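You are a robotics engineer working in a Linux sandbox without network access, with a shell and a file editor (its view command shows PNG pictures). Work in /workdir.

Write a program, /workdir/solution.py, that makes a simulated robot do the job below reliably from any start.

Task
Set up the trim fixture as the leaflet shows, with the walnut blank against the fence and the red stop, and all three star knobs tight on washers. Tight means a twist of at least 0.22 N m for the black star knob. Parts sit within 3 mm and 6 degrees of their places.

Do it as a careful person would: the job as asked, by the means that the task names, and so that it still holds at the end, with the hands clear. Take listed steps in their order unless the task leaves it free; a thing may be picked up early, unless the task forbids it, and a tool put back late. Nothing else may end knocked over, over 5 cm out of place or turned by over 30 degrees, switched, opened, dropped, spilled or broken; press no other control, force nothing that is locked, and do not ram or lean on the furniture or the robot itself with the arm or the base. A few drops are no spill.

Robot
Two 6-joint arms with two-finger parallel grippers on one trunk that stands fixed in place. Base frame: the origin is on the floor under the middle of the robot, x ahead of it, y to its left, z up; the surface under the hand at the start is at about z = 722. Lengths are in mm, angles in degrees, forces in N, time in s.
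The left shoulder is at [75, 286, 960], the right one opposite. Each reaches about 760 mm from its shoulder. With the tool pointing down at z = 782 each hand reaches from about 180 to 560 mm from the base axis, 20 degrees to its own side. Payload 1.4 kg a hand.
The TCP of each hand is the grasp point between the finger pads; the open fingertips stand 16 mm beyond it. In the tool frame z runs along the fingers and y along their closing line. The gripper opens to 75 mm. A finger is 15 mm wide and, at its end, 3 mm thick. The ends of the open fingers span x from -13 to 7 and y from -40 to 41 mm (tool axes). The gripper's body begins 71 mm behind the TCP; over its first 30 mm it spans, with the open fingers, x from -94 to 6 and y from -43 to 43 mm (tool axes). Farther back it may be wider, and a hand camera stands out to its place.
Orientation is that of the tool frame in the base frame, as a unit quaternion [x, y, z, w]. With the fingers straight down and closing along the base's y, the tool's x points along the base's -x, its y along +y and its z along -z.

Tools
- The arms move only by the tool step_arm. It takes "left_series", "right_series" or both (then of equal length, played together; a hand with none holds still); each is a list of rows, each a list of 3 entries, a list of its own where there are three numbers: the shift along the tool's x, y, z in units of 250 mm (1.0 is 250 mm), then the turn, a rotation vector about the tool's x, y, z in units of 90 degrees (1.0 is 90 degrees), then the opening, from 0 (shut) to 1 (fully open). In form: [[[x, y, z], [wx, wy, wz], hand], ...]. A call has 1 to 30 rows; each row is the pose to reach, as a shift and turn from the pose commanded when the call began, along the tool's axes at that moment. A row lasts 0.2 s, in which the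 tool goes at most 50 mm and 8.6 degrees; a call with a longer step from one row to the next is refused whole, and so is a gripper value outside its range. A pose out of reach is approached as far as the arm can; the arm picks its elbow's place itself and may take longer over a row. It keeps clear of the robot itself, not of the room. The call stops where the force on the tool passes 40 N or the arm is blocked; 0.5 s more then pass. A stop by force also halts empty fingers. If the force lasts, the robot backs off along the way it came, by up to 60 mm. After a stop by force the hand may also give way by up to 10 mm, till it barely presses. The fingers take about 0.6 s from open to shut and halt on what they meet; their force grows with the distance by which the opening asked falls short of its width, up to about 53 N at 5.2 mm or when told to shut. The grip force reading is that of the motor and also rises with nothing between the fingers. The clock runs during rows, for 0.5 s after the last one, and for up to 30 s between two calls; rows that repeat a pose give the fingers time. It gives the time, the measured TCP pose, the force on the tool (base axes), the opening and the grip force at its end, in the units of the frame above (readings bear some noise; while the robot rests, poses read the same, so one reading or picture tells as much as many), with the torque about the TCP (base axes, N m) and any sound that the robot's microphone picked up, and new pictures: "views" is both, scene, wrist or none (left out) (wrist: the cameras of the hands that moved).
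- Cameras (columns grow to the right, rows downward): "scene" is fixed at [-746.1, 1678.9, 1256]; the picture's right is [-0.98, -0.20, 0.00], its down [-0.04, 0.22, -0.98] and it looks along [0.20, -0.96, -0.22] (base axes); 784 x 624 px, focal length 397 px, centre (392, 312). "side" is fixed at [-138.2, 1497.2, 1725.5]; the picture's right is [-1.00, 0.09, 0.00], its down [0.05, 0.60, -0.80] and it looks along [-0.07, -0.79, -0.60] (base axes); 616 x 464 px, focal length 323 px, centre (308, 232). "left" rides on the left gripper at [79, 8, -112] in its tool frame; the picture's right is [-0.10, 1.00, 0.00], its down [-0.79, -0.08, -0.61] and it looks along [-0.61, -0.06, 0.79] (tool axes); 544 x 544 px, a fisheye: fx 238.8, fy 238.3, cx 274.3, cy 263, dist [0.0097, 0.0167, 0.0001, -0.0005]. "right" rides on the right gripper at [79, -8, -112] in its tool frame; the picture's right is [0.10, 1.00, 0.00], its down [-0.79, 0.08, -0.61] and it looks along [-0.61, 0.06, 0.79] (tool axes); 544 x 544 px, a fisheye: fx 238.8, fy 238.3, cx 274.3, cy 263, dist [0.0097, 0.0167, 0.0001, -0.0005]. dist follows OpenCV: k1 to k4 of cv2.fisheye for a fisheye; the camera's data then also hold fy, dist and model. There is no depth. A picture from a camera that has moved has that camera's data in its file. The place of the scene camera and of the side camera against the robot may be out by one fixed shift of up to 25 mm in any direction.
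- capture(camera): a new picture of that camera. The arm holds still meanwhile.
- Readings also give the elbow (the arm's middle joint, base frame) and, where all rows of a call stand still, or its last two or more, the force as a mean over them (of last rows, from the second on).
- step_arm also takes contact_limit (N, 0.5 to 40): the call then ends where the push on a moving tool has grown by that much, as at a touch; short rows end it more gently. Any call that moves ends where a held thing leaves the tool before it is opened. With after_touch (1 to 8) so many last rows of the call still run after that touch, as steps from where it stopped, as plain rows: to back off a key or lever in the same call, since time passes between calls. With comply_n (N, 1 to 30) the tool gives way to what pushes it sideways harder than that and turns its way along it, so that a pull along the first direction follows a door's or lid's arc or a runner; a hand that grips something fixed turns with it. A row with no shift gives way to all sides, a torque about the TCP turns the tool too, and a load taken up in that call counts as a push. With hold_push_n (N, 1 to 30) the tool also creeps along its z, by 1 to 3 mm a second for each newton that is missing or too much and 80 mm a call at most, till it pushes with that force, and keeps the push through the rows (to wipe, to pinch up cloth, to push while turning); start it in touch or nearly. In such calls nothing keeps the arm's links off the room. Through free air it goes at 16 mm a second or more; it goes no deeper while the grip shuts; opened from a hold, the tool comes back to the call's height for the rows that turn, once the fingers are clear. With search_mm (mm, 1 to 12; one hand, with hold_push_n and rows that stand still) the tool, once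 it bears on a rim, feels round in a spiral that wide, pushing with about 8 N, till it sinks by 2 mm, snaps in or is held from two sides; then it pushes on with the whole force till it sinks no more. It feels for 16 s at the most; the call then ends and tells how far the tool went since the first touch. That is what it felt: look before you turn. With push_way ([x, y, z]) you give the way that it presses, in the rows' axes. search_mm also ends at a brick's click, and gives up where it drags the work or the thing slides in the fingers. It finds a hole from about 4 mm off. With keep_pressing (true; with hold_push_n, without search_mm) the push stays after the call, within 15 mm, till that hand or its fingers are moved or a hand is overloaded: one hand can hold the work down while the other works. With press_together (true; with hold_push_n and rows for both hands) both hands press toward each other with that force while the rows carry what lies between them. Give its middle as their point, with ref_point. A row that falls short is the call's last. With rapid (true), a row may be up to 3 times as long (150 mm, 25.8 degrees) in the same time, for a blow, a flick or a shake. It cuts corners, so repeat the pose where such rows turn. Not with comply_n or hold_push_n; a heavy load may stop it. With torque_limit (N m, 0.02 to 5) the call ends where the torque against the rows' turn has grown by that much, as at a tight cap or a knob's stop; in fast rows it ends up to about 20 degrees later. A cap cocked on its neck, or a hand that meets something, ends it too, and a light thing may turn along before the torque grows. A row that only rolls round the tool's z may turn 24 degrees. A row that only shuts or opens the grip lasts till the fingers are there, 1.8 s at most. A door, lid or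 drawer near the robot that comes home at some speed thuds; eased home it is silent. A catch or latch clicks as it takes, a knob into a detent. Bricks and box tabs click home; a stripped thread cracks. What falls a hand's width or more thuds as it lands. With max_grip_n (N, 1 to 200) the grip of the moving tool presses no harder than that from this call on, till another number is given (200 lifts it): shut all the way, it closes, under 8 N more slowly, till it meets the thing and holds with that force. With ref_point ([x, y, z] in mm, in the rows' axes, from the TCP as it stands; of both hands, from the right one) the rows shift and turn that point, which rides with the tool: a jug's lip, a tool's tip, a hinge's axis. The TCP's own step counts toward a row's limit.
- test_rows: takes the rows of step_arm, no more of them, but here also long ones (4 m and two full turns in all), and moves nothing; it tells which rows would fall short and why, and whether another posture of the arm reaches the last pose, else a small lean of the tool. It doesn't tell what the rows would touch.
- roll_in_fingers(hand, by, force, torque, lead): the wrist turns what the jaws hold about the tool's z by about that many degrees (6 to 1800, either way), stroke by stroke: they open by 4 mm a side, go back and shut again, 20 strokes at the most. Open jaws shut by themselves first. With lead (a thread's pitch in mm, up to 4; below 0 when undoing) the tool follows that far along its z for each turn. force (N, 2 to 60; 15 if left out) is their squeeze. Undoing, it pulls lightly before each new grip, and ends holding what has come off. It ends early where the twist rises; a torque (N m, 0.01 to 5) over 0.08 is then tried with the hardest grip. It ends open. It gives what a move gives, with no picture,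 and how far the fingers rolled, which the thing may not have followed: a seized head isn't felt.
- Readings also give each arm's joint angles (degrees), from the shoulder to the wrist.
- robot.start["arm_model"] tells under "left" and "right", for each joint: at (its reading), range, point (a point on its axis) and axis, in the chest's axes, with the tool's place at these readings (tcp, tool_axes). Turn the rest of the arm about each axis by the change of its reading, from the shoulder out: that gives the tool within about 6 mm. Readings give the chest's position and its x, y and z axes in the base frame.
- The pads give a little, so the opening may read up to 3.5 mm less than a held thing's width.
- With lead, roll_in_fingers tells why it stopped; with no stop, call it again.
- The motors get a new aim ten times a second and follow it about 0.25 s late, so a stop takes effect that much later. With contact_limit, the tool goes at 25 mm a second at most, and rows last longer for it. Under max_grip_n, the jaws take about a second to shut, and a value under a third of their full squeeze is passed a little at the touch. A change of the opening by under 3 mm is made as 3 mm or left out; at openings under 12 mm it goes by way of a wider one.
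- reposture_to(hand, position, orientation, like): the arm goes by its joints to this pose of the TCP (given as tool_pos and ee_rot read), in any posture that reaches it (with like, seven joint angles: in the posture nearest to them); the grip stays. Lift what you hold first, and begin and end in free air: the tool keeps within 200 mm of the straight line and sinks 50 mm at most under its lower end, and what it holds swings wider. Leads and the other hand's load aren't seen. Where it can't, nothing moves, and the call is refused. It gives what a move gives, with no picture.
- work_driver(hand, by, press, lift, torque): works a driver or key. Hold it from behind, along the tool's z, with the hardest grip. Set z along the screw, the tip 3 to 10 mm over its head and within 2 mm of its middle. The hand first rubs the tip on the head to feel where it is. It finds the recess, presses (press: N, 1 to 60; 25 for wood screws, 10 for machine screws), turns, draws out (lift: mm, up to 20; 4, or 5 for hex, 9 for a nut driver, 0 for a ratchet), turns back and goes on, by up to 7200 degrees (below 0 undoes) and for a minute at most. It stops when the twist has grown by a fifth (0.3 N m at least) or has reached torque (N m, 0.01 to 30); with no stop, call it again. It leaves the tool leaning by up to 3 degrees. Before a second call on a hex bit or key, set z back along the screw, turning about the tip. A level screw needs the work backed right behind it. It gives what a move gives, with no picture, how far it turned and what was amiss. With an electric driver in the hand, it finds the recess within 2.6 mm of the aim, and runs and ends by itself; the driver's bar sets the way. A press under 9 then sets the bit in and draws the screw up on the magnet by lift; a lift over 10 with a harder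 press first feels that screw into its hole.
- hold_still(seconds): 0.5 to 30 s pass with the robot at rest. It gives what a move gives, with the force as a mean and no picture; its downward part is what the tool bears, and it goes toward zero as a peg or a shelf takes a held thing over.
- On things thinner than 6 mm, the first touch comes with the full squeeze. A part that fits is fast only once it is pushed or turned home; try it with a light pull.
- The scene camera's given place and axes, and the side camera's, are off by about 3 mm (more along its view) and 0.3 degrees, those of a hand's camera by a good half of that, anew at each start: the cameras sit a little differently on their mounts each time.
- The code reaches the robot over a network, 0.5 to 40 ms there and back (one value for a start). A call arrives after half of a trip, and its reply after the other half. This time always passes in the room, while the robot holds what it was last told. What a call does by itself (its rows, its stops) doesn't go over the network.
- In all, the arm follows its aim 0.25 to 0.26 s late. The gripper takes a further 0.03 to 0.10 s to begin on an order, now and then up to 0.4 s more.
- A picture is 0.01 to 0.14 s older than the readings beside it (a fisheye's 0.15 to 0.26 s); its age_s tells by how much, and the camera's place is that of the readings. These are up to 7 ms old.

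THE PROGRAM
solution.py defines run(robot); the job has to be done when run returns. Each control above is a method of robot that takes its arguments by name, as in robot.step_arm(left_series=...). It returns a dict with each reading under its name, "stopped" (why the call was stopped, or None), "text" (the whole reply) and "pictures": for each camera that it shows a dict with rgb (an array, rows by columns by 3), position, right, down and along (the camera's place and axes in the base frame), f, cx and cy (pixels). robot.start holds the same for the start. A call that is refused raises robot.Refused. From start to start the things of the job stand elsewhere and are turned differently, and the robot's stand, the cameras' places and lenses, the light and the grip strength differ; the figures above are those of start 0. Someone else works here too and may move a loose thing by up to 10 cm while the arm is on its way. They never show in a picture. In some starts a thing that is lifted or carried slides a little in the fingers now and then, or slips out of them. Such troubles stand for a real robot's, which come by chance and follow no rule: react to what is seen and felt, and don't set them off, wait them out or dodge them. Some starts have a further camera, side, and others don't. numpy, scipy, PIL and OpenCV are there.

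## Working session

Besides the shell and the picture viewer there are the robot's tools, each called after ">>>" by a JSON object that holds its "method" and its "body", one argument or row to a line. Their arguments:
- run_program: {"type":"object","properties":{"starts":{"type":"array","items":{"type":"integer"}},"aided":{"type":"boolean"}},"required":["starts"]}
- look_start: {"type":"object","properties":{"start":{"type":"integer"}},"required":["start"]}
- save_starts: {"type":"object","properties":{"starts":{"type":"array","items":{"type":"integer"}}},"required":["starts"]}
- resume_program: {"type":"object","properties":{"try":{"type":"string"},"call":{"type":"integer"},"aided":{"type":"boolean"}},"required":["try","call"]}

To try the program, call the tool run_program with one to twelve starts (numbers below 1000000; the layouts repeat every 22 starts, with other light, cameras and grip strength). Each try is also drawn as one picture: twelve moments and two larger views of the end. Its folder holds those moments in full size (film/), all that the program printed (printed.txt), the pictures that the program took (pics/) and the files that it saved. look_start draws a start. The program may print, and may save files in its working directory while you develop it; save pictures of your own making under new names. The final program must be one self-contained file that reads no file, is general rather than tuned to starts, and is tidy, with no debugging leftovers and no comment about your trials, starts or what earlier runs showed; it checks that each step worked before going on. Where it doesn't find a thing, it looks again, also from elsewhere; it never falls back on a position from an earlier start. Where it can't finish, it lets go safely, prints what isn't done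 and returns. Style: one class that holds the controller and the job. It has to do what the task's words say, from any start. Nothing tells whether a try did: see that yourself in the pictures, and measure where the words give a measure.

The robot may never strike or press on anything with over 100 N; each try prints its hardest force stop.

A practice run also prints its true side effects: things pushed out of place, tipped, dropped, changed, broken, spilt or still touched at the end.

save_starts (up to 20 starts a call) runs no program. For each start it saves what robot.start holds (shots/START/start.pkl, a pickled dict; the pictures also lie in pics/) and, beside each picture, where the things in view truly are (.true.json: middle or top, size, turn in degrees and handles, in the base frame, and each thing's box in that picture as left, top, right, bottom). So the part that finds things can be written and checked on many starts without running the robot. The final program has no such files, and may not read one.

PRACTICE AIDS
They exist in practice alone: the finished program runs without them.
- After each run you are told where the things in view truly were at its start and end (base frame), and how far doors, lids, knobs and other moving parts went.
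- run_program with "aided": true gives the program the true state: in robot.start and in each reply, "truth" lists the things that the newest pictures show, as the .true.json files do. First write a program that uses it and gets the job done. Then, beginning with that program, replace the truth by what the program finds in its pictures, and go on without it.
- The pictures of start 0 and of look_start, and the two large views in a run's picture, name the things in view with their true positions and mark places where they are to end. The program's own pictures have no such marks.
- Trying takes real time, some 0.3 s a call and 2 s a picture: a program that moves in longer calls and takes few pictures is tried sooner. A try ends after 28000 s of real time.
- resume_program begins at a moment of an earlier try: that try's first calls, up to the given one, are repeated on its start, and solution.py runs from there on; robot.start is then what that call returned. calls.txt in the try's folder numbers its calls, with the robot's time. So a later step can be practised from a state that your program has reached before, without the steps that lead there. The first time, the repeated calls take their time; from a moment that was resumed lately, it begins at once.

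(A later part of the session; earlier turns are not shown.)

```bash
cd /workdir; cat src/62_parts.py src/63_press.py
```

```text
    @staticmethod
    def pose_doubt(part, shift, height, tilt, spin):
        """The covariance of a part's pose; a round part's turn about its own axis can't be seen."""
        doubt = spread(shift, shift, height, tilt, tilt, spin)
        if part.kind in ('pin', 'washer'):
            across = np.eye(3) - 0.999 * np.outer(part.pose[:3, 2], part.pose[:3, 2])
            doubt[3:, 3:] = across @ doubt[3:, 3:] @ across
        return doubt

    def pick(self, part, move):
        arm, grip = move.arm, move.grip
        part.pose = move.start
        arm.opening = min(75.0, move.width + 2 * JAW_ROOM)
        self.go_over(arm, part.pose @ grip, 45)
        self.failures.append(part.pose @ grip)
        self.confirm(part, self.look(arm))
        tool = part.pose @ grip
        if self.reach_down(arm, tool) > 1 + part.tries + part.shape.radius / 20:
            raise Mishap(f'the jaws do not get round the {part.kind}')
        self.grip(arm, 0)
        self.note('gripped', arm.width, between(self.tool(arm), tool))
        if not -4 < arm.width - move.width < 3:
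            raise Mishap(f'the jaws missed the {part.kind}')
        self.failures.pop()
        view = self.look(arm)
        arm.origin = part.pose
        self.centre_in_jaws(arm, part, grip)
        self.refine(part, [view], self.pose_doubt(part, 1.0, 0.3, 0.5, 1))
        arm.held, arm.held_width = part, arm.width
        arm.grasp = arm.first_grasp = np.linalg.inv(self.camera(arm)) @ part.pose
        self.rise(arm, 45)

    def confirm(self, part, view):
        """Makes sure that a part still lies where it was seen; each further try at it asks for less."""
        likeness = self.likeness(part, [view], self.refine(part, [view], self.pose_doubt(part, 1.5, 0.3, 0.3, 2)))
        self.note('hover', part.kind, likeness)
        part.tries += 1
        if likeness < LEAST_LIKENESS[part.kind] * 0.72 ** part.tries:
            raise Mishap(f'the {part.kind} is no longer where it was')

    def centre_in_jaws(self, arm, part, grip):
        """Moves a part's pose as shutting jaws move the part: to their middle and square to them."""
        tool, planned = self.tool(arm), part.pose @ grip
        if part.kind not in ('pin', 'washer'):
            twist = np.degrees(np.arcsin(np.cross(planned[:3, 1], tool[:3, 1])[2]))
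            planned = nudge(planned, (0, 0, 0, 0, 0, twist))
        level = unit(tool[:3, 1] * (1, 1, 0))
        planned[:3, 3] += level * ((tool[:3, 3] - planned[:3, 3]) @ tool[:3, 1])
        part.pose = planned @ np.linalg.inv(grip)

    def see_held(self, arm):
        """Looks at the held part again, since it may have slid in the fingers."""
        part = arm.held
        if arm.width < arm.held_width - 5:
            raise Mishap(f'the {part.kind} slipped out of the fingers')
        view = self.look(arm)
        fits = []
        for shift, tilt in ((0.8, 1), (4, 5)):
            part.pose = self.camera(arm) @ arm.first_grasp
            axes = np.kron(np.eye(2), self.tool(arm)[:3, :3])
            doubt = axes @ spread(shift, 0.6, shift, 0.5, tilt, 0.5 + 4 * (part.kind == 'knob')) @ axes.T
            fit = self.refine(part, [view], doubt)
            fits.append((fit.merit if fit else 0, part.pose))
        slid = fits[1][0] > 1.3 * fits[0][0] + 1.5
        part.pose = fits[int(slid)][1]
        arm.grasp = np.linalg.inv(self.camera(arm)) @ part.pose
        if slid:
            self.note('SLID')
            arm.first_grasp = arm.grasp

    def tool_for(self, arm, pose):
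        """The tool's pose that brings the held part to this one."""
        return pose @ np.linalg.inv(arm.held.pose) @ self.tool(arm)

    def let_go(self, arm, room=3):
        arm.held = None
        self.grip(arm, arm.width + 2 * room + 2)

    def line_up(self, arm, entry):
        """Steers the held part, picture by picture, to where the shoulder alone lowers it into its entry."""
        part = arm.held
        spin = FITS[part.kind][2]
        mouth = -Z * np.sign(entry[2, 2]) * np.abs(part.shape.corners[:, 2]).max()

        def miss():
            state, point, target = self.state(arm), carry(part.pose, mouth), carry(entry, mouth)
            fall = np.cross(state.axes[1], point - state.points[1])
            height = point[2] - target[2]
            wanted = height if 2 < height < 7 else 4.5
            return np.r_[target + fall / fall[2] * wanted - point, between(part.pose, entry)[3:]], point, height

        def within(error, slack):
            return (max(np.hypot(*error[:2]), abs(error[5]) * spin, np.hypot(*error[3:5]) / 3) < slack
                    and abs(error[2]) < 0.1)

        for attempt in range(8):
            self.see_held(arm)
            self.note('line', attempt, *miss()[::2])
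            if within(miss()[0], 0.45 + 0.06 * attempt):
                break
            if self.inverse(arm, self.tool_for(arm, entry), arm.joints)[0][2] < 30:
                raise Mishap(f'the arm does not reach far enough with the {part.kind}')
            for _ in range(4):
                self.pulse(arm, *miss()[:2], spin, 0.25)
                if within(miss()[0], 0.4):
                    break
        if not within(miss()[0] * (1, 1, 0, 1, 1, 1), 3):
            raise Mishap(f'the {part.kind} could not be lined up')
        return miss()[2]

    def lower(self, arm, gap, goal):
        """Lowers the tool softly: over the gap by the shoulder alone, which never strays, then straight."""
        start, lead = arm.joints, SHOULDER * FRICTION * self.stickiness(arm, arm.joints)
        step = SHOULDER * gap / -self.state(arm).jacobian[2, 1]
        rows = [start + lead + step * share for share in (0, 0.3, 0.6, 0.85, 1, 1)]
        end = self.inverse(arm, goal, start)[0]
        rows += self.rows_along(arm, [start + step, end], 4)
        self.play(arm, rows + [rows[-1]] * 2 + [end])

    def enter(self, arm, seat):
        """Brings the held part onto its pins or studs or into its hole, as far as the hand is to take it.

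        A part that has to lean is let go as soon as the play of its holes is used up.
        """
        part = arm.held
        lift, release, _ = FITS[part.kind]
        entry = raised(seat, lift)
        release = max(release, lift - 7 - HOLE_PLAY / (np.hypot(*seat[:2, 2]) + 1e-3))
        self.note('lean', np.degrees(np.hypot(*seat[:2, 2])), release)
        self.approach(arm, entry)
        if self.inverse(arm, self.tool_for(arm, raised(seat, release)))[1] < 0:
            raise Mishap(f'the {part.kind} sits too badly in the fingers')
        for attempt in range(9):
            shift = turn(attempt * 137 * Z) @ X * 0.9 * max(0, attempt - 1) ** 0.5
            height = self.line_up(arm, frame(shift) @ entry)
            self.lower(arm, height + 2.5, self.tool_for(arm, raised(entry, max(-9, release - lift - 1))))
            if part.pose[2, 3] < entry[2, 3] - 3:
                self.sink(arm, raised(seat, release))
            self.see_held(arm)
            self.note('entered', between(entry, part.pose), arm.force)
            if entry[2, 3] - part.pose[2, 3] > min(5 + part.shape.radius / 25, 8, lift - release - 2):
                return
            if part.shape.radius < 50:
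                self.learn_height(arm, entry[2, 3] - 0.4)
            self.rise(arm, entry[2, 3] + 5.5 - part.pose[2, 3], 4)
        raise Mishap(f'the {part.kind} would not go on')

    def approach(self, arm, pose):
        self.go_over(arm, self.tool_for(arm, pose), 22)
        self.see_held(arm)
        self.slide(arm, self.tool_for(arm, raised(pose, 6)))

    def learn_height(self, arm, height):
        """A touch tells how high a small part is, and so how far along the line of sight it sits.

        A part that seems too low may have gone part of the way on, so that counts for less.
        """
        part, camera = arm.held, self.camera(arm)
        sight = unit(part.pose[:3, 3] - camera[:3, 3])
        miss = height - part.pose[2, 3]
        part.pose = frame(sight * np.clip((miss - np.clip(miss, -0.5, 0.5)) / min(sight[2], -0.4), -1.5, 6)) @ part.pose
        arm.grasp = arm.first_grasp = np.linalg.inv(camera) @ part.pose

    def sink(self, arm, goal):
        """Takes the held part straight down to a pose, a little at a time, as long as it follows."""
        part = arm.held
        for _ in range(6):
            left = part.pose[2, 3] - goal[2, 3]
            if left < 1.5:
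                break
            self.slide(arm, self.tool_for(arm, raised(goal, max(0, left - 10))), 4)
            self.note('sunk', between(goal, part.pose), arm.force)
            if part.pose[2, 3] - goal[2, 3] > left - 1:
                break

    def put_down(self, arm, pose):
        part = arm.held
        self.approach(arm, pose)
        self.settle(arm, self.tool_for(arm, raised(pose, 6)), 1.5, 3)
        self.lower(arm, part.pose[2, 3] - pose[2, 3], self.tool_for(arm, raised(pose, -3)))
        self.see_held(arm)
        self.note('put', between(pose, part.pose), arm.force)
        self.let_go(arm)
        part.pose = frame((*part.pose[:2, 3], pose[2, 3]), turn(between(pose, part.pose)[5] * Z) @ pose[:3, :3])
        self.rise(arm, 45)

    def set_aside(self, arm, pose):
        """Leaves the held part in a resting place, which for a pin may be a hole."""
        holes = [hole for hole in HOLDERS['pin'] if np.linalg.norm((hole - pose)[:3, 3]) < 8]
        if arm.held.kind == 'pin' and holes:
            upright = turn(np.degrees(np.cross(pose[:3, 2], Z)) * np.sign(pose[2, 2])) @ pose[:3, :3]
            self.enter(arm, frame(holes[0][:3, 3], upright))
            self.let_go(arm)
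            self.rise(arm, 45)
        else:
            self.put_down(arm, pose)

    def reach_down(self, arm, tool, accuracy=1.2):
        self.settle(arm, raised(tool, self.tool(arm)[2, 3] - tool[2, 3]), 2, 6)
        self.slide(arm, raised(tool, 1))
        return self.settle(arm, tool, accuracy, accuracy)

    def note(self, *words):
        pass

    # Pressing and dragging

    def easiest(self, paths, opening, costs=0.0, without=(), spare=0):
        """The arm and the one of these paths of tool poses that go together best, if any do."""
        grounds = [self.relief(margin + spare // 2, without) + spare for margin in (2, 6)]
        worst = np.zeros((2, len(paths)))
        for arm, cost in zip(self.arms, worst):
            for tools in np.swapaxes(paths, 0, 1):
                left = np.isfinite(cost)
                openings = np.full(left.sum(), opening)
                cost[left] = np.maximum(cost[left], self.reach_cost(arm, tools[left], openings, grounds))
        arm, path = np.unravel_index((worst + costs).argmin(), worst.shape)
        cost = (worst + costs)[arm, path]
        return Record(arm=self.arms[arm], path=paths[path], cost=cost) if np.isfinite(cost) else None

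    def free_end(self, blank):
        """The middle of the blank's free end, and the y that it has once the other end meets the stop."""
        stop = next(part for part in self.parts if part.kind == 'stop')
        face = stop.pose[:3, 0] * np.sign(stop.pose[1, 0])
        meeting = stop.pose[1, 3] + (22 - (blank.pose - stop.pose)[0, 3] * face[0]) / face[1]
        tail = blank.pose[:3, 3] + 110 * blank.pose[:3, 0] * np.sign(blank.pose[1, 0])
        return tail, min(meeting, SEATS['blank'][0][1, 3] - 110) + 220

    def push_to_stop(self, blank):
        """Nudges the blank by its free end, with the side of the shut fingers, until it meets the stop."""
        tail, goal = self.free_end(blank)
        across = min(tail[0] - 2, SEATS['blank'][0][0, 3] - 6)
        rotations = turn(-np.arange(0, 51, 5)[:, None] * Y) @ DOWN
        tips = np.array([(across, y, PLATE_TOP + 10) for y in (tail[1] + 11, goal)])
        way = self.easiest(frame(tips - 16 * rotations[:, None, :, 2], rotations[:, None]), 0, without=[blank])
        if not way:
            raise Mishap('neither hand can push the blank')
        arm = way.arm
        arm.opening = 0.0
        self.go_over(arm, way.path[0], 35)
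        self.refine(blank, [self.look(arm)], self.pose_doubt(blank, 1.5, 0.3, 0.3, 1))
        self.reach_down(arm, way.path[0], 1.5)
        if tail[1] > goal + 3:
            self.slide(arm, frame(8 * Y) @ way.path[1], 4)
        aim = goal + 5
        for _ in range(6):
            for _ in range(8):
                tip = carry(self.tool(arm), 16 * Z)
                if tip[1] < aim + 0.3:
                    break
                self.pulse(arm, np.r_[0, max(-2, aim - tip[1]), np.zeros(4)], tip, 0.1, 0.3, 0.1)
            blank.pose = frame(min(0, tip[1] - 3.5 - tail[1]) * Y) @ blank.pose
            self.pulse(arm, np.r_[0, 5.5, np.zeros(4)], tip, 0.1, 0.3, 0.1)
            self.refine(blank, [self.look(arm)], self.pose_doubt(blank, 1.5, 0.3, 0.3, 1))
            tail = self.free_end(blank)[0]
            self.note('pushed', tip, aim, tail, goal)
            if tail[1] < goal + 0.6:
                break
            aim = tip[1] - np.clip(tail[1] - goal - 0.3, 0.5, 1.3)
        self.rise(arm, 45)

    def squeeze_to_fence(self, blank):
        """Shuts the jaws lightly over both fence and blank, which slides the blank up to the fence."""
        grips = self.grips('fence')
        across = min(PIN_HOLES[0][0] - 6, blank.pose[0, 3] + 25)
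        middle = frame((across, blank.pose[1, 3], PLATE_TOP + 16), turn(90 * Z))
        way = self.easiest(middle @ grips.poses[:, None], 75, grips.costs)
        if not way:
            raise Mishap('neither hand can span the fence and the blank')
        arm = way.arm
        arm.opening = 75.0
        self.go_over(arm, way.path[0], 40)
        self.look(arm)
        self.reach_down(arm, way.path[0], 2)
        self.grip(arm, 0, 12)
        self.note('squeezed', arm.width)
        self.let_go(arm)
        self.rise(arm, 45)

    def butt_up(self, blank, seat):
        """Brings the blank up to the stop and the fence in turn until it meets both; gives pictures of it."""
        for _ in range(4):
            self.push_to_stop(blank)
            self.squeeze_to_fence(blank)
            views = self.close_views(seat[:3, 3])
            misfit = self.misfit(blank, seat, views)
            tail, goal = self.free_end(blank)
            if misfit > 8 or tail[1] < goal + 1.4:
                break
        return views

    def way_to_press(self, part, shift, spot_costs):
        """How a hand best sets the tip of its shut fingers on a part's top and moves it by a shift.

        Fingers that lean far find no hold on a plain top, but they catch in a hole.
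        """
        up = np.eye(3)[np.abs(part.pose[2, :3]).argmax()]
        up = up * np.sign(part.pose[2, :3] @ up)
        holes = [(x, y, 0) for x, y, _ in part.shape.holes if up[2] and shift.any()]
        spots = np.array([point for _, _, point, _ in GRIPS[part.kind]] + holes) * (1 - np.abs(up))
        spots = carry(part.pose, spots + up * (part.shape.corners @ up).max())
        plain = np.arange(len(spots))[:, None] < len(GRIPS[part.kind])
        spots -= unit(shift) * np.where(plain, 7, 3) * (part.kind in ('stop', 'featherboard'))
        yaws, leans, rolls = (grid.reshape(-1, 1) for grid in np.meshgrid(
            np.arange(-60, 61, 20), np.arange(0, 56, 5), np.arange(-60, 61, 30)))
        rotations = turn(yaws * Z) @ turn(-leans * Y) @ turn(rolls * Z) @ DOWN
        end, left, right, _, thickness = FINGER[0]
        corners = carry(frame(rotation=rotations), extruded(oblong(left, right, -thickness, thickness), end, end))
        lowest = corners[..., 2:] < corners[..., 2:].min(1, keepdims=True) + 0.01
        tips = (corners * lowest).sum(1) / lowest.sum(1)
        steps = np.linspace(0, 1, 2 + int(np.linalg.norm(shift) / 12))[:, None] * shift
        paths = frame((spots[:, None] - tips)[:, :, None] + steps, rotations[:, None]).reshape(-1, len(steps), 4, 4)
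        costs = (spot_costs(spots)[:, None] + 6 * plain * (leans.T > 45)).ravel() + self.wariness(paths[:, 0])
        return self.easiest(paths, 0, costs, [part], 7 * shift.any())

    def press(self, part, way, force=8):
        """Bears on a part with the fingertips along a path, by aiming the soft joints so far beyond it."""
        arm, start, end = way.arm, way.path[0], way.path[-1]
        arm.opening = 0.0
        self.go_over(arm, start, 30)
        self.confirm(part, self.look(arm))
        self.reach_down(arm, raised(start, 1), 2)
        push = force * (0.4 * unit((end - start)[:3, 3]) - Z)
        first = self.inverse(arm, start, arm.joints)[0]
        rows = np.array([first] * 4 + self.rows_along(arm, [first, *self.line(arm, end, start)], 4))
        states = self.state(arm, rows)
        lead = self.torques(states, carry(states.pose, (0, 0, 16)), push) / STIFFNESS
        rows += lead * np.minimum(1, np.arange(1, len(rows) + 1) / 4)[:, None]
        self.play(arm, [*rows, rows[-1], rows[-1]])
        self.note('pressed', between(end, self.tool(arm)), arm.force)
        self.play(arm, [arm.joints] * 2)
        self.rise(arm, 45)
        part.pose = frame((end - start)[:3, 3]) @ part.pose

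    def way_to_drag(self, part):
        """How to draw a part that lies too awkwardly for the jaws to a better place close by."""
        grips, equals = self.grips(part.kind), frame(rotation=EQUAL_TURNS[part.kind])
        ground, *grounds = (self.relief(margin, [part]) for margin in (0, 2, 6))
        body = self.body(part)
        body = carry(part.pose, body - 1.5 * np.sign(body))
        level = self.height_at(ground, body).max()
        bases = np.array([self.base(arm)[:2] for arm in self.arms])
        choices = []
        for direction in circle(1, count=16):
            shifts = np.arange(5, 111, 5)[:, None] * np.r_[direction, 0]
            blocked = self.height_at(ground, body + shifts[:, None]).max(1) > level + 2
            for shift in shifts[:max(0, np.argmax(np.r_[blocked, True]) - 1)][:2:-6]:
                pose = frame(shift) @ part.pose
                before, after = (np.linalg.norm(bases - at[:2, 3], axis=1).min() for at in (part.pose, pose))
                if after < max(before - 8, 450):
                    cost = (self.station(pose @ equals, grips, grounds).cost + grips.costs).min()
                    step_down = self.height_at(ground, pose[:3, 3]) < level - 2
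                    choices.append((min(cost, 12) + max(after, 450) / 30 + 3 * step_down, shift))

        def awkwardness(spots):
            overhang = self.height_at(ground, spots) < level - 2
            return 2 * overhang + (np.linalg.norm((spots - part.pose[:3, 3])[:, :2], axis=1) / 45) ** 2

        ways = (self.way_to_press(part, shift, awkwardness) for _, shift in sorted(choices, key=lambda pair: pair[0]))
        return next(filter(None, ways), None)
```

```bash
cd /workdir; cat src/65_knob.py src/70_job.py src/90_run.py
```

```text
    # Knobs

    def swing(self, arm, tool, axis, start, end, speed):
        poses = swung(tool, axis, np.linspace(start * Z, end * Z, 2 + int(abs(end - start) / 12))[1:])
        joints, room = self.inverse(arm, poses)
        self.follow(arm, (joints[room >= 0] if room.max() >= 0 else [arm.joints], speed))

    def start_thread(self, arm, seat):
        """Gives the knob that has just dropped over its stud a first turn before the hand leaves it."""
        knob = arm.held
        tool = self.tool_for(arm, frame((*seat[:2, 3], knob.pose[2, 3] - 1), seat[:3, :3]))
        self.swing(arm, tool, seat[:3, 3], 0, -60, 30)
        self.let_go(arm, 8)
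        knob.pose = raised(seat, FITS['knob'][1])

    def way_to_screw(self, knob):
        """The arm, the grip on the knob's flats and the widest swing with which it can be turned."""
        grips = self.grips('knob')
        tools = frame(knob.pose[:3, 3]) @ grips.poses
        usable = (grips.widths < 37) & (tools[:, 2, 2] < -0.75) & (tools[:, 1, 1] > 0)
        ways = []
        for sweep in (120, 60):
            angles = np.arange(-30, 151, 15)[:, None] - np.linspace(0, sweep, 5)
            paths = swung(tools[usable, None, None], knob.pose[:3, 3], angles[..., None] * Z).reshape(-1, 5, 4, 4)
            way = self.easiest(paths, 54, np.repeat(grips.costs[usable], len(angles)) + 3 * (sweep < 120), [knob])
            if way:
                way.sweep = sweep
                ways.append(way)
        if not ways:
            raise Mishap('neither hand can turn the knob')
        return min(ways, key=lambda way: way.cost)

    def screw_down(self, knob, seat):
        """Turns a knob stroke by stroke, in small steps near its seat, until its twist shows it tight."""
        way = self.way_to_screw(knob)
        arm, axis = way.arm, seat[:3, 3]
        grip = frame(-knob.pose[2, 3] * Z) @ way.path[0]
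        facing = np.degrees(np.arctan2(-grip[0, 1], grip[1, 1]))
        self.note('screw', arm.name, way.sweep, way.cost, facing, np.degrees(np.arccos(-grip[2, 2])))
        arm.opening = 54.0
        self.go_over(arm, way.path[0], 30)
        angle, unseen, stalled = None, np.inf, 0
        for _ in range(60):
            if unseen > 3 or knob.pose[2, 3] < seat[2, 3] + 1.6:
                expected = knob.pose[2, 3]
                self.see_knob(knob, seat, self.look(arm))
                stalled += unseen < 5 and knob.pose[2, 3] > expected + 0.8
                unseen = 0
            tool = raised(grip, knob.pose[2, 3])
            start = (np.degrees(np.arctan2(knob.pose[1, 0], knob.pose[0, 0])) - facing + 52) % 60 - 52
            if angle is None:
                self.reach_down(arm, swung(tool, axis, start * Z), 1.5)
            else:
                self.swing(arm, tool, axis, angle, start, 50)
                self.settle(arm, swung(tool, axis, start * Z), 2, 2)
            self.grip(arm, 0, 30)
            if not 31 < arm.width < 42:
                raise Mishap('the jaws missed the knob')
            careful = stalled or knob.pose[2, 3] < seat[2, 3] + 1.1
            steps = np.linspace(start, -way.sweep, 2 + int((start + way.sweep) / (11 if careful else 125)))
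            for before, angle in zip(steps, steps[1:]):
                self.swing(arm, tool, axis, before, angle, 40)
                twist = self.reply[arm.name + '_torque'][2]
                if twist > TIGHT:
                    break
            self.note('stroke', start, angle, knob.pose[2, 3], arm.width, twist, arm.force)
            self.grip(arm, 54)
            knob.pose = raised(swung(knob.pose, axis, (angle - start) * Z), (angle - start) / 360 * PITCH)
            unseen += 1
            if twist > TIGHT and careful:
                self.rise(arm, 45)
                return arm
            if twist > TIGHT:
                unseen, stalled = np.inf, stalled + 1
            if stalled > 3:
                break
        raise Mishap('the knob does not come tight')

    def see_knob(self, knob, seat, view):
        """Measures how high a knob stands on its stud and how it is turned."""
        start, fits = knob.pose, []
        for angle in (0, -20, 20):
            knob.pose = swung(start, seat[:3, 3], angle * Z)
            fit = self.refine(knob, [view], self.pose_doubt(knob, 0.3, 1.2, 0.3, 6))
            fits.append((self.likeness(knob, [view], fit), knob.pose))
        _, pose = max(fits, key=lambda pair: pair[0])
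        self.note('knob', max(pair[0] for pair in fits), between(start, pose))
        knob.pose = frame((*seat[:2, 3], pose[2, 3]), turn(np.degrees(np.arctan2(pose[1, 0], pose[0, 0])) * Z))

    # The job

    def survey(self):
        """Finds the board, lets both arms learn their errors from it, and finds the parts."""
        for arm in self.arms:
            arm.stand, arm.hidden, arm.doubt = frame(), np.zeros(36), HIDDEN_ERROR.copy()
        board = self.find_board([self.snap(arm) for arm in self.arms])
        for arm in self.arms:
            arm.stand = np.linalg.inv(board)
        views = []
        for arm in self.arms:
            for x, y, distance, lean, swing in ((0, 100, 400, 30, 0), (0, 280, 300, 20, 25), (0, 280, 260, 30, -35),
                                                (40, 0, 260, 30, 20), (-40, 120, 230, 0, -45)):
                views.append(self.look_at(arm, (x, y * arm.side, BOARD_TOP), distance, lean, swing * arm.side))
        views = [view for view in views if view and view.located]
        if any(sum(view.arm is arm for view in views) < 3 for arm in self.arms):
            raise Mishap('the board was not found')
        self.parts = []
        for kind, count in COUNTS.items():
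            self.parts += self.find(kind, views, count)
        self.note('survey', [(part.kind[:2], round(part.likeness, 2)) for part in self.parts])

    def take(self, part, goal, resting_places=(), direct=True):
        """Picks a part up for its next carry, after drawing it within easy reach if need be."""
        for drags in range(5):
            move = self.plan(part, goal, resting_places, direct)
            self.note('PLAN', part.kind, *((move.arm.name, move.cost, move.strain, move.station) if move else ()))
            if move and move.strain < 5 + 2 * drags:
                break
            way = self.way_to_drag(part) if drags < 4 and part.kind != 'pin' else None
            if not way:
                break
            self.note('DRAG', way.arm.name, way.cost, way.path[0][:3, 3], way.path[-1][:3, 3], way.path[0][:3, 2])
            before = part.pose
            self.failures.append(way.path[0])
            self.press(part, way)
            part = self.fetch(part.kind, part.pose)
            if np.linalg.norm((part.pose - before)[:2, 3]) > 10:
                self.failures.pop()
        if not move:
            part.tries += 1
            raise Mishap(f'neither hand can take the {part.kind}')
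        self.pick(part, move)
        return move

    def make_handy(self, kind):
        """Brings a part to the front if the fence, once set, would keep the hands from it."""
        goal = raised(SEATS[kind][0], FITS[kind][1])
        part = self.fetch(kind, goal)
        self.fixed.append(self.new_thing('fence', SEATS['fence'][0]))
        move = self.plan(part, goal)
        self.fixed.pop()
        if not move or move.strain > 4:
            move = self.take(part, goal, direct=False)
            self.set_aside(move.arm, move.end)

    def fit(self, kind, seat):
        """Brings a part of this kind to its seat, by way of resting places if need be."""
        hardest = FITS[kind][0 if kind in LEANS else 1]
        goal = BESIDE_FENCE @ seat if kind == 'blank' else raised(seat, hardest)
        holes = [hole for hole in PIN_SEATS if kind == 'pin' and hole is not seat
                 and all(np.linalg.norm((part.pose - hole)[:2, 3]) > 20 for part in self.parts)]
        near = goal
        for _ in range(6):
            move = self.take(self.fetch(kind, near), goal, holes)
            arm, part, near, holes = move.arm, move.arm.held, move.end, ()
            if move.station == 1:
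                break
            self.set_aside(arm, move.end)
            part.tries = 0
        else:
            raise Mishap(f'the {kind} does not come within reach of its seat')
        seat = frame(seat[:3, 3], move.end[:3, :3].round(9 if kind in ROUND else 0))
        if kind == 'blank':
            self.put_down(arm, move.end)
            views = self.butt_up(part, seat)
        else:
            self.enter(arm, raised(move.end, -hardest))
            if kind == 'knob':
                self.start_thread(arm, seat)
                seat = part.pose
            else:
                self.let_go(arm)
            self.rise(arm, 45)
            views = [self.look(arm)]
        self.check_seat(part, seat, views)
        part.placed = True
        return part

    def misfit(self, part, seat, views):
        """How far the pictures show a part off its seat, in mm or like degrees; infinite if it isn't there."""
        fits = []
        for height in np.arange(0, FITS[part.kind][0] + 1, 4):
            part.pose = raised(seat, height)
            slack = 2.5 if part.kind == 'blank' else 0.6
            fit = self.refine(part, views, self.pose_doubt(part, slack, 1.6, 1.5, 2 + 10 * (part.kind == 'knob')))
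            fits.append((self.likeness(part, views, fit) * (1 if height else 1.15), part.pose))
        likeness, part.pose = max(fits, key=lambda pair: pair[0])
        error = between(seat, part.pose)
        self.note('SEAT', part.kind, likeness, error)
        if likeness < LEAST_LIKENESS[part.kind]:
            return np.inf
        return max(np.linalg.norm(error[:3]), np.abs(error[3:5 if part.kind in ROUND else 6]).max() / 2)

    def check_seat(self, part, seat, views):
        """Makes sure that a part is home, and presses it down if it has stuck on the way."""
        if self.misfit(part, seat, views) < 2:
            return
        for force in (8, 16, None):
            misfit = self.misfit(part, seat, self.close_views(seat[:3, 3]))
            if misfit < 2.6:
                return
            stuck = misfit < np.inf and part.pose[2, 3] > seat[2, 3] + 1.5 and part.kind not in ROUND[1:]
            way = self.way_to_press(part, 0 * Z, lambda spots: -spots[:, 2]) if stuck and force else None
            if not way:
                break
            self.press(part, way, force)
        raise Mishap(f'the {part.kind} is not on its seat')

    def tighten(self, knob, seat):
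        arm = self.screw_down(knob, seat)
        self.check_seat(knob, frame(seat[:3, 3], knob.pose[:3, :3]), [self.look(arm)])

    def recover(self):
        """Puts back what a hand still holds after a mishap, takes the hands up and renews their aims."""
        for arm in self.arms:
            if arm.held and arm.width > arm.held_width - 5:
                self.rise(arm, 35)
                self.set_aside(arm, arm.origin)
            if arm.held or arm.opening == 0:
                self.let_go(arm)
            if self.tool(arm)[2, 3] < 70:
                self.rise(arm, 45)
            self.take_aim(arm, arm.joints)

    def attempt(self, step, *arguments):
        """Does a step, and after a mishap does it again."""
        for _ in range(7):
            try:
                self.recover()
                return step(*arguments)
            except (Mishap, self.robot.Refused, ValueError, cv2.error) as mishap:
                print(f'Trying again, since {mishap}.')
                self.note('MISHAP', mishap)
        raise Mishap('it went wrong too often')

    def work(self):
        steps = [(kind, seat) for kind in SEATS for seat in SEATS[kind]]
        try:
            self.attempt(self.survey)
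            self.attempt(self.make_handy, 'stop')
            while steps:
                kind, seat = steps[0]
                self.mark('%d' % (12 - len(steps)))
                part = self.attempt(self.fit, kind, seat)
                if kind == 'knob':
                    self.attempt(self.tighten, part, seat)
                steps.pop(0)
            print('The trim fixture is set up.')
        except Mishap as mishap:
            print(f'Gave up, since {mishap}. Not done: {", ".join(kind for kind, _ in steps)}.')
        for arm in self.arms:
            try:
                self.attempt(self.park, arm)
            except Mishap:
                print(f'The {arm.name} hand could not be taken clear.')

    def mark(self, name):
        pass



def run(robot):
    TrimFixture(robot).work()
```

```bash
cd /workdir; cat src/30_motion.py src/50_plan.py; cat dev/pm.py; ls runs | tail -15
```

```text
    # Motion

    def read(self, arm):
        """Takes the arm's readings from the last reply; the tool's place sharpens its rounded angles."""
        joints = np.array(self.reply[arm.name + '_joint angles'], float)[JOINTS]
        state = self.forward(arm, joints)
        slope = state.jacobian[:3]
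        miss = self.reply[arm.name + '_tool_pos'] - state.pose[:3, 3]
        arm.joints = joints + slope.T @ np.linalg.solve(slope @ slope.T + 6 * np.eye(3), miss)
        arm.width = self.reply[arm.name + '_width']
        arm.force = np.array(self.reply[arm.name + '_contact_force'])

    def take_aim(self, arm, joints):
        """Sends the arm to an absolute aim, so that the program knows what the motors were told."""
        arm.aim = self.forward(arm, joints).pose
        self.robot.reposture_to(hand=arm.name, position=arm.aim[:3, 3].tolist(), like=np.insert(joints, 2, 0).tolist(),
                                orientation=Rotation.from_matrix(arm.aim[:3, :3]).as_quat().tolist())
        self.reply = self.robot.hold_still(seconds=0.5)
        self.read(arm)

    def play(self, arm, rows, **options):
        """Plays rows of joint aims, with what the held part weighs made up for."""
        rows = np.array(rows)
        if arm.held:
            rows -= self.torques(self.state(arm), arm.held.pose[:3, 3], -9.81 * arm.held.shape.mass * Z) / STIFFNESS
        rows[:, 2] = np.maximum(rows[:, 2], LEAST_BEND)
        aims = self.forward(arm, np.clip(rows, arm.limits[0] + 0.3, arm.limits[1] - 0.3)).pose
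        for first in range(0, len(aims), 30):
            self.send(arm, aims[first:first + 30], **options)

    def send(self, arm, aims, views='none', **options):
        steps = between(frame(), np.linalg.inv(arm.aim) @ np.array(aims))
        series = [[(step[:3] / 250).tolist(), (step[3:] / 90).tolist(), arm.opening / 75] for step in steps]
        self.reply = self.robot.step_arm(**{arm.name + '_series': series}, views=views, rapid=True, **options)
        arm.aim = aims[-1]
        self.read(arm)
        if arm.held:
            arm.held.pose = self.camera(arm) @ arm.grasp
        if self.reply['stopped']:
            reason = self.reply['stopped']
            self.take_aim(arm, arm.joints - 2 * SHOULDER)
            raise Mishap(f'the {arm.name} arm was stopped: {reason}')

    def rows_along(self, arm, waypoints, speed):
        """Rows through joint waypoints that start and end gently and lead each joint by its friction."""
        waypoints = np.array(waypoints)
        poses = self.forward(arm, waypoints).pose
        shifts, turns = np.linalg.norm(between(poses[:-1], poses[1:]).reshape(-1, 2, 3), axis=2).T
        lengths = np.max([shifts, 3.6 * turns, 4 * np.abs(np.diff(waypoints, axis=0)).max(1)], 0) + 1e-6
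        along = np.r_[0, np.cumsum(lengths)]
        phase = np.linspace(0, 1, int(along[-1] / speed) + 4)
        eased = along[-1] * (phase - 0.7 * np.sin(2 * np.pi * phase) / (2 * np.pi))
        rows = np.transpose([np.interp(eased, along, column) for column in waypoints.T])
        half = (len(rows) + 1) // 2
        ways = np.array([rows[min(index + 2, len(rows) - 1)] - rows[max(index - half // 2 - 2, 0)]
                         for index in range(len(rows))])
        whole = waypoints[-1] - waypoints[0]
        ways = np.where(np.abs(ways) > 0.15, ways, whole * (np.abs(whole) > 0.15))
        return list(rows + np.sign(ways) * FRICTION * self.stickiness(arm, rows))

    def follow(self, arm, *legs):
        """Moves through legs of (joint waypoints, mm a row) and leaves the motors slack at the end."""
        rows, joints = [], arm.joints
        for waypoints, speed in legs:
            rows += self.rows_along(arm, [joints, *waypoints], speed)
            joints = waypoints[-1]
        self.play(arm, rows + [rows[-1]] * 2 + [joints])

    def line(self, arm, goal, start=None, near=None):
        """Joint waypoints on a straight line, as far as the arm reaches along it."""
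        start = self.tool(arm) if start is None else start
        poses = nudge(start, between(start, goal) * np.linspace(0.2, 1, 5)[:, None])
        joints, room = self.inverse(arm, poses, arm.joints if near is None else near)
        return joints if room.min() >= 0 else joints[:max(1, np.argmax(room < 0))]

    def slide(self, arm, goal, speed=12):
        self.follow(arm, (self.line(arm, goal), speed))

    def travel(self, arm, goal):
        """Goes to these joint angles over everything on the table."""
        ground = self.relief(12, [arm.held])
        points = np.vstack([self.hand_points(arm.opening), self.held_points(arm)])
        phase = np.linspace(0, 1, 21)[1:, None]
        for arch in (0, 4, 8, 14, 22, 32):
            path = arm.joints + (goal - arm.joints) * np.clip(phase * 1.25 - 0.125, 0, 1)
            path[:, 1] -= arch * np.minimum(1, 10 * np.minimum(phase, 1 - phase))[:, 0]
            gaps = self.clearance(ground, self.state(arm, np.vstack([arm.joints, path])).pose, points)
            distance = np.abs(goal - arm.joints).max()
            if gaps[2:-2].min() > min(30, min(gaps[0], gaps[-1]) - 2 + distance):
                break
        self.follow(arm, (path, 45))

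    def pulse(self, arm, error, point, spin=0.5, height=0.5, tilt=0.6):
        """Corrects a small error of a point that rides with the tool, by one kick of the joints.

        The wrist's joints take fine steps and the large ones coarse steps, so those join in only where it pays.
        """
        state = self.state(arm)
        slope = state.jacobian.copy()
        slope[:3] += np.radians(np.cross(slope[3:].T, point - state.pose[:3, 3]).T)
        weights = np.array([1, 1, height, tilt, tilt, spin])
        slopes, error = slope * weights[:, None] * JOINT_SETS[:, None], error * weights
        back = np.swapaxes(slopes, 1, 2)
        steps = np.linalg.solve(back @ slopes + 0.02 * np.eye(6), back @ error[:, None])
        best = np.argmin((((slopes @ steps)[..., 0] - error) ** 2).sum(1) + JOINT_SETS @ PULSE_EFFORT)
        step, used = steps[best, :, 0], JOINT_SETS[best]
        start, way, size = arm.joints, np.sign(step) * used, np.abs(step)
        if size.max() > 2.5:
            self.follow(arm, ([start + step], 10))
            return
        row, column = (way > 0).astype(int), np.arange(6)
        breakaway = arm.pulse[row, column] * self.stickiness(arm, start)
        kick = start + way * (breakaway + size + (1 / PULSE_GAIN - 1) * np.minimum(size, 0.8))
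        self.play(arm, [start, kick, kick, start + step])
        gone = (arm.joints - start) * way
        short = np.where(gone < 0.03, np.maximum(size, 0.2), size - gone)
        learnt = arm.pulse[row, column] + 0.5 * np.clip(short, -0.5, 0.5) * used
        arm.pulse[row, column] = np.clip(learnt, 0.5 * PULSE_START, 2 * PULSE_START)

    def settle(self, arm, goal, across=1.0, upright=1.5):
        """Brings the tool to a pose close by, going by the readings, and tells how far off it stays."""
        for slack in np.maximum(1, np.linspace(0.6, 1.8, 11)):
            tool = self.tool(arm)
            error = between(tool, goal)
            if max(np.hypot(*error[:2]) / across, abs(error[2]) / upright, np.abs(error[3:]).max() / 1.2) < slack:
                break
            self.pulse(arm, error, tool[:3, 3], height=across / upright)
        return np.abs(between(self.tool(arm), goal)[:3]).max()

    def grip(self, arm, opening, force=200):
        arm.opening = float(np.clip(opening, 0, 75))
        self.send(arm, [arm.aim] * 5, max_grip_n=force)

    def snap(self, arm):
        self.send(arm, [arm.aim], views='wrist')
        self.forget(arm)
        return self.new_view(arm, self.reply['pictures'][arm.name])

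    def look(self, arm):
        """Takes a picture with the arm at rest and finds the camera in it."""
        view = self.snap(arm)
        self.locate(view)
        if arm.held:
            arm.held.pose = self.camera(arm) @ arm.grasp
        return view

    # Planning

    def relief(self, margin, without=()):
        """A map of the heights on and over the table, a cell to the millimetre, with everything made wider."""
        ground = np.zeros(2 * RELIEF_MIDDLE, np.float32)
        things = [thing for thing in self.fixed + self.parts if all(thing is not other for other in without)]
        pieces = [carry(thing.pose, piece.corners) for thing in things for piece in thing.shape.pieces]
        pieces += [carry(self.stand(arm), SHELF) for arm in self.arms]
        for piece in sorted(pieces, key=lambda corners: corners[:, 2].max()):
            outline = cv2.convexHull(np.round(piece[:, :2] + RELIEF_MIDDLE)[:, ::-1].astype(np.int32))
            cv2.fillConvexPoly(ground, outline, float(piece[:, 2].max()))
        behind = ground[RELIEF_MIDDLE[0] + LEAFLET_FOOT:, RELIEF_MIDDLE[1] - 220:RELIEF_MIDDLE[1] + 220]
        np.maximum(behind, np.arange(len(behind))[:, None] * 1.45 + 3, out=behind)
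        return cv2.dilate(ground, cv2.getStructuringElement(cv2.MORPH_ELLIPSE, (2 * margin + 1,) * 2))

    @staticmethod
    def height_at(ground, points):
        cells = np.clip(np.round(points[..., :2]).astype(int) + RELIEF_MIDDLE, 0, 2 * RELIEF_MIDDLE - 1)
        return ground[cells[..., 0], cells[..., 1]]

    def clearance(self, ground, poses, points):
        points = carry(poses, points)
        return (points[..., 2] - self.height_at(ground, points)).min(-1)

    @staticmethod
    def fill(corners, spacing):
        """Points about this far apart between all pairs of corners, and the corners themselves."""
        share = np.linspace(0, 1, 2 + int(np.ptp(corners, axis=0).max() / spacing))[:, None, None, None]
        points = (corners[:, None] * share + corners * (1 - share)).reshape(-1, 3)
        return np.vstack([corners, points[np.unique(points // spacing, axis=0, return_index=True)[1]]])

    def hand_points(self, opening):
        key = int(opening)
        if key not in self.hand_clouds:
            fingers = self.finger_pieces(key)
            self.hand_clouds[key] = np.vstack(
                [self.fill(piece, 6 if piece[:, 2].max() > 0 else 14) for piece in fingers]
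                + [self.fill(extruded(*HAND[0]), 20), self.fill(CAMERA_BODY, 15), extruded(*HAND[2])])
        return self.hand_clouds[key]

    def body(self, part):
        """Points all over a part, in its own frame."""
        return np.vstack([self.fill(piece.corners[::1 + len(piece.corners) // 12], 10) for piece in part.shape.pieces])

    def held_points(self, arm):
        if not arm.held:
            return np.zeros((0, 3))
        return carry(np.linalg.inv(self.tool(arm)) @ arm.held.pose, self.body(arm.held))

    def grips(self, kind):
        """Ways to hold a part clear of the palm: the tool's pose in the part's frame, the width, and a cost."""
        ways = []
        for yaw, width, point, cost in GRIPS[kind]:
            for x, z, pad_cost in PADS[kind]:
                for side in (0, 180):
                    rotations = turn((yaw + side) * Z) @ turn(np.arange(180, -180, -5)[:, None] * Y) @ DOWN
                    ways += [(pose, width, cost + pad_cost) for pose in frame(point - rotations @ (x, 0, z), rotations)]
        poses, widths, costs = map(np.array, zip(*ways))
        palm = carry(poses, np.vstack([self.fill(extruded(*HAND[0]), 10), self.fill(CAMERA_BODY, 10)]))
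        clear = (np.abs(palm) - SHAPES[kind].corners.max(0)).max(-1).min(-1) > 5
        return Record(poses=poses[clear], widths=widths[clear], costs=costs[clear])

    def wariness(self, tools):
        """An extra cost for tool poses like those from which a pick or a drag has failed before."""
        cost = 0
        for failed in self.failures:
            cost = cost + 4 * np.exp(-((between(failed, tools) / (30, 30, 30, 15, 15, 15)) ** 2).sum(-1))
        return cost

    def reach_cost(self, arm, tools, openings, grounds, care=0.3):
        """How awkward each of these tool poses is; infinite where it can't be taken."""
        cost = np.full(len(tools), np.inf)
        wrist = carry(np.linalg.inv(self.stand(arm)) @ tools, (-44, 0, -165)) - arm.points[0]
        open_to = ((np.abs(tools[:, 2, 1]) < 0.55) & (tools[:, 2, 2] < -0.55) & (np.hypot(*wrist.T[:2]) < 570)
                   & (tools[:, 0, 0] * wrist[:, 0] + tools[:, 1, 0] * wrist[:, 1] < 0.65 * np.hypot(*wrist.T[:2])))
        for opening in np.unique(openings[open_to]):
            chosen = np.flatnonzero(open_to & (openings == opening))
            tight, wide = (self.clearance(ground, tools[chosen], self.hand_points(opening)) for ground in grounds)
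            cost[chosen] = np.where(tight > -1, np.clip(2 - tight, 0, 3) / 3 + np.clip(2 - wide, 0, 4) / 4, np.inf)
        chosen = np.flatnonzero(np.isfinite(cost))
        if len(chosen):
            joints, room = self.inverse(arm, tools[chosen])
            lean = np.degrees(np.arccos(-tools[chosen, 2, 2].clip(-1, 1)))
            cost[chosen] += (np.where(room > 2.5, np.clip(14 - room, 0, 14) ** 2 / 70, np.inf) + (lean / 35) ** 2
                             + (joints[:, 5] / 130) ** 2 + np.abs(tools[chosen, 2, 1]) * 6
                             + care * (np.clip(((64, 42) - joints[:, 2:3]) / (12, 3), 0, None) ** 2).sum(1))
        return cost

    def station(self, poses, grips, grounds, extra=0.0, room=JAW_ROOM, care=0.3, sweep=0):
        """A place for a part, in its equal poses, with what each grip of each arm costs there.

        With a sweep, the hand has to go on through so many of the poses before that one.
        """
        tools = poses[:, None] @ grips.poses
        openings = np.broadcast_to(np.minimum(75, grips.widths + 2 * room), tools.shape[:2]).ravel()
        costs = np.array([self.reach_cost(arm, tools.reshape(-1, 4, 4), openings, grounds, care)
                          .reshape(tools.shape[:2]) + extra for arm in self.arms])
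        costs = (costs + np.max([np.roll(costs, step, 1) for step in range(sweep + 1)], 0)) / 2
        return Record(poses=poses, choice=costs.argmin(1), cost=costs.min(1))

    def free_spots(self, part, ground):
        """Clear, level places in front of the board, one between the arms and one before each."""
        bases = [self.base(arm) for arm in self.arms]
        grid = np.stack(np.meshgrid(np.arange(-280, -190, 10), np.arange(-450, 451, 10)), -1).reshape(-1, 2)
        ring = np.vstack([circle(radius) for radius in np.linspace(4, min(part.shape.radius + 22, 45), 6)])
        grid = grid[self.height_at(ground, grid[:, None] + ring).max(1) < 1]
        wishes = [bases[0] * share + bases[1] * (1 - share) + (280, 0, 0) for share in (0.5, 0.2, 0.8)]
        return [grid[np.linalg.norm(grid - wish[:2], axis=1).argmin()] for wish in wishes]

    def plan(self, part, goal, resting_places=(), direct=True):
        """The first carry of the cheapest way to the goal, by way of resting places if need be."""
        kind, grips = part.kind, self.grips(part.kind)
        grounds = [self.relief(margin, [part]) for margin in (2, 6)]
        equals = frame(rotation=EQUAL_TURNS[kind])
        spins = frame(rotation=turn(np.arange(0, 360, 15)[:, None] * Z))
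        leans = LEANS.get(kind, np.zeros(1))[:, None, None]
        finals = swung(goal @ (spins if kind in ROUND else equals), goal[:3, 3] - 15 * Z, -leans * Y).reshape(-1, 4, 4)
        low_view = -(finals[:, None] @ grips.poses)[..., 2, :3] @ unit(np.array([79, 0, -120]))
        squint = np.where(low_view < -0.24, np.clip(low_view + 0.75, 0, 1) ** 2 * 25, np.inf)
        if kind == 'knob':
            squint = squint + np.where(grips.widths > 37, np.inf, 0)
        squint = squint + LEAN_COST * np.repeat(leans, len(finals) // len(leans))[:, None]
        starts = part.pose @ equals
        stations = [self.station(starts, grips, grounds, self.wariness(starts[:, None] @ grips.poses)),
                    self.station(finals, grips, grounds, squint, 3, 1 + part.tries / 3, 4 * (kind == 'knob'))]
        route = self.cheapest(stations, grips, direct)
        if route.cost > 2 * CARRY_COST + 3:
            upright = starts[:, 2, 2].max() > 0.9 or kind in ('pin', 'washer')
            stations += [self.station(pose @ spins, grips, grounds, squint / 2, 4, 0.6) for pose in resting_places]
            for spot in self.free_spots(part, grounds[0]):
                for rest in RESTS[kind][:1 if upright else None]:
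                    pose = frame((*spot, 0)) @ rest
                    if kind in ROUND and abs(rest[2, 2]) > 0.99:
                        variants = [pose @ spins]
                    else:
                        variants = frame(pose[:3, 3], spins[::2, :3, :3] @ pose[:3, :3])[:, None] @ equals
                    for poses in variants:
                        if self.clearance(grounds[1], poses[0], self.body(part)) > -1:
                            stations.append(self.station(poses, grips, grounds, RELAY_COST.get(kind, 0)))
            route = self.cheapest(stations, grips, direct)
        if not np.isfinite(route.cost):
            return None
        start, end = stations[0], stations[route.station]
        return Record(arm=self.arms[route.arm], station=route.station, width=grips.widths[route.grip],
                      cost=route.cost, grip=grips.poses[route.grip],
                      strain=start.cost[route.arm, route.grip] + grips.costs[route.grip],
                      start=start.poses[start.choice[route.arm, route.grip]],
                      end=end.poses[end.choice[route.arm, route.grip]])

    @staticmethod
    def cheapest(stations, grips, direct):
        """The first step from station 0 on the cheapest chain of carries to station 1."""
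        costs = np.array([station.cost for station in stations])
        steps = np.array([(costs + cost + grips.costs).min((1, 2)) for cost in costs]) + CARRY_COST
        if not direct:
            steps[0, 1] = np.inf
        to_go = np.where(np.arange(len(stations)) == 1, 0, np.inf)
        for _ in range(4):
            to_go = np.minimum(to_go, (steps + to_go).min(1))
        station = 1 + np.argmin((steps[0] + to_go)[1:])
        first = costs[0] + costs[station] + grips.costs
        arm, grip = np.unravel_index(first.argmin(), first.shape)
        return Record(cost=to_go[0], station=station, arm=arm, grip=grip)

    def viewpoint(self, arm, point, distance, lean=20, swing=0):
        """Joint angles from which the camera sees a point clear of the fingers, leaning about so."""
        away = point - self.base(arm)
        leans, swings, stretches = (grid.ravel() for grid in np.meshgrid(
            np.arange(-10, 61, 10), np.arange(-60, 61, 15), (1, 1.25, 1.6, 2.2)))
        bearing = np.degrees(np.arctan2(away[1], away[0]))
        rotations = turn((bearing + swings)[:, None] * Z) @ turn(-leans[:, None] * Y) @ DOWN
        sight = arm.mount[:3, 3] + (distance * stretches)[:, None] * unit(np.array([-0.15, 0, 1]))
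        tools = frame(point - (rotations @ sight[..., None])[..., 0], rotations)
        joints, room = self.inverse(arm, tools)
        points = np.vstack([self.hand_points(arm.opening), self.held_points(arm)])
        possible = (room > 8) & (self.clearance(self.relief(12, [arm.held]), tools, points) > 20)
        cost = ((leans - lean) / 20) ** 2 + ((swings - swing) / 25) ** 2 + (stretches - 1) * 8
        return joints[np.where(possible, cost, np.inf).argmin()] if possible.any() else None

import sys,glob,cv2,numpy as np
# pm.py RUN n n n ... [px=] [cols=] [crop=] : montage of a run's own pictures
o=dict(a.split('=') for a in sys.argv[2:] if '=' in a); px=int(o.get('px',300)); cols=int(o.get('cols',5)); cr=int(o.get('crop',90)); ims=[]
for n in [a for a in sys.argv[2:] if '=' not in a]:
    f=glob.glob('/workdir/runs/%s/pics/%03d_*.png'%(sys.argv[1],int(n)))[0]; im=cv2.imread(f)[cr-30:544-cr-30,cr:544-cr]
    im=cv2.resize(im,(px,px),interpolation=cv2.INTER_AREA); cv2.putText(im,n,(3,16),0,0.55,(0,0,255),2); ims.append(im)
while len(ims)%cols: ims.append(ims[0]*0)
cv2.imwrite('/tmp/a.png',np.vstack([np.hstack(ims[i:i+cols]) for i in range(0,len(ims),cols)]))
028_start306
029_start295
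030_start295
031_start1014
031_start1015
031_start1016
031_start1017
031_start1019
031_start1020
031_start1021
031_start1022
031_start1024
031_start1026
031_start1029
031_start1032
```

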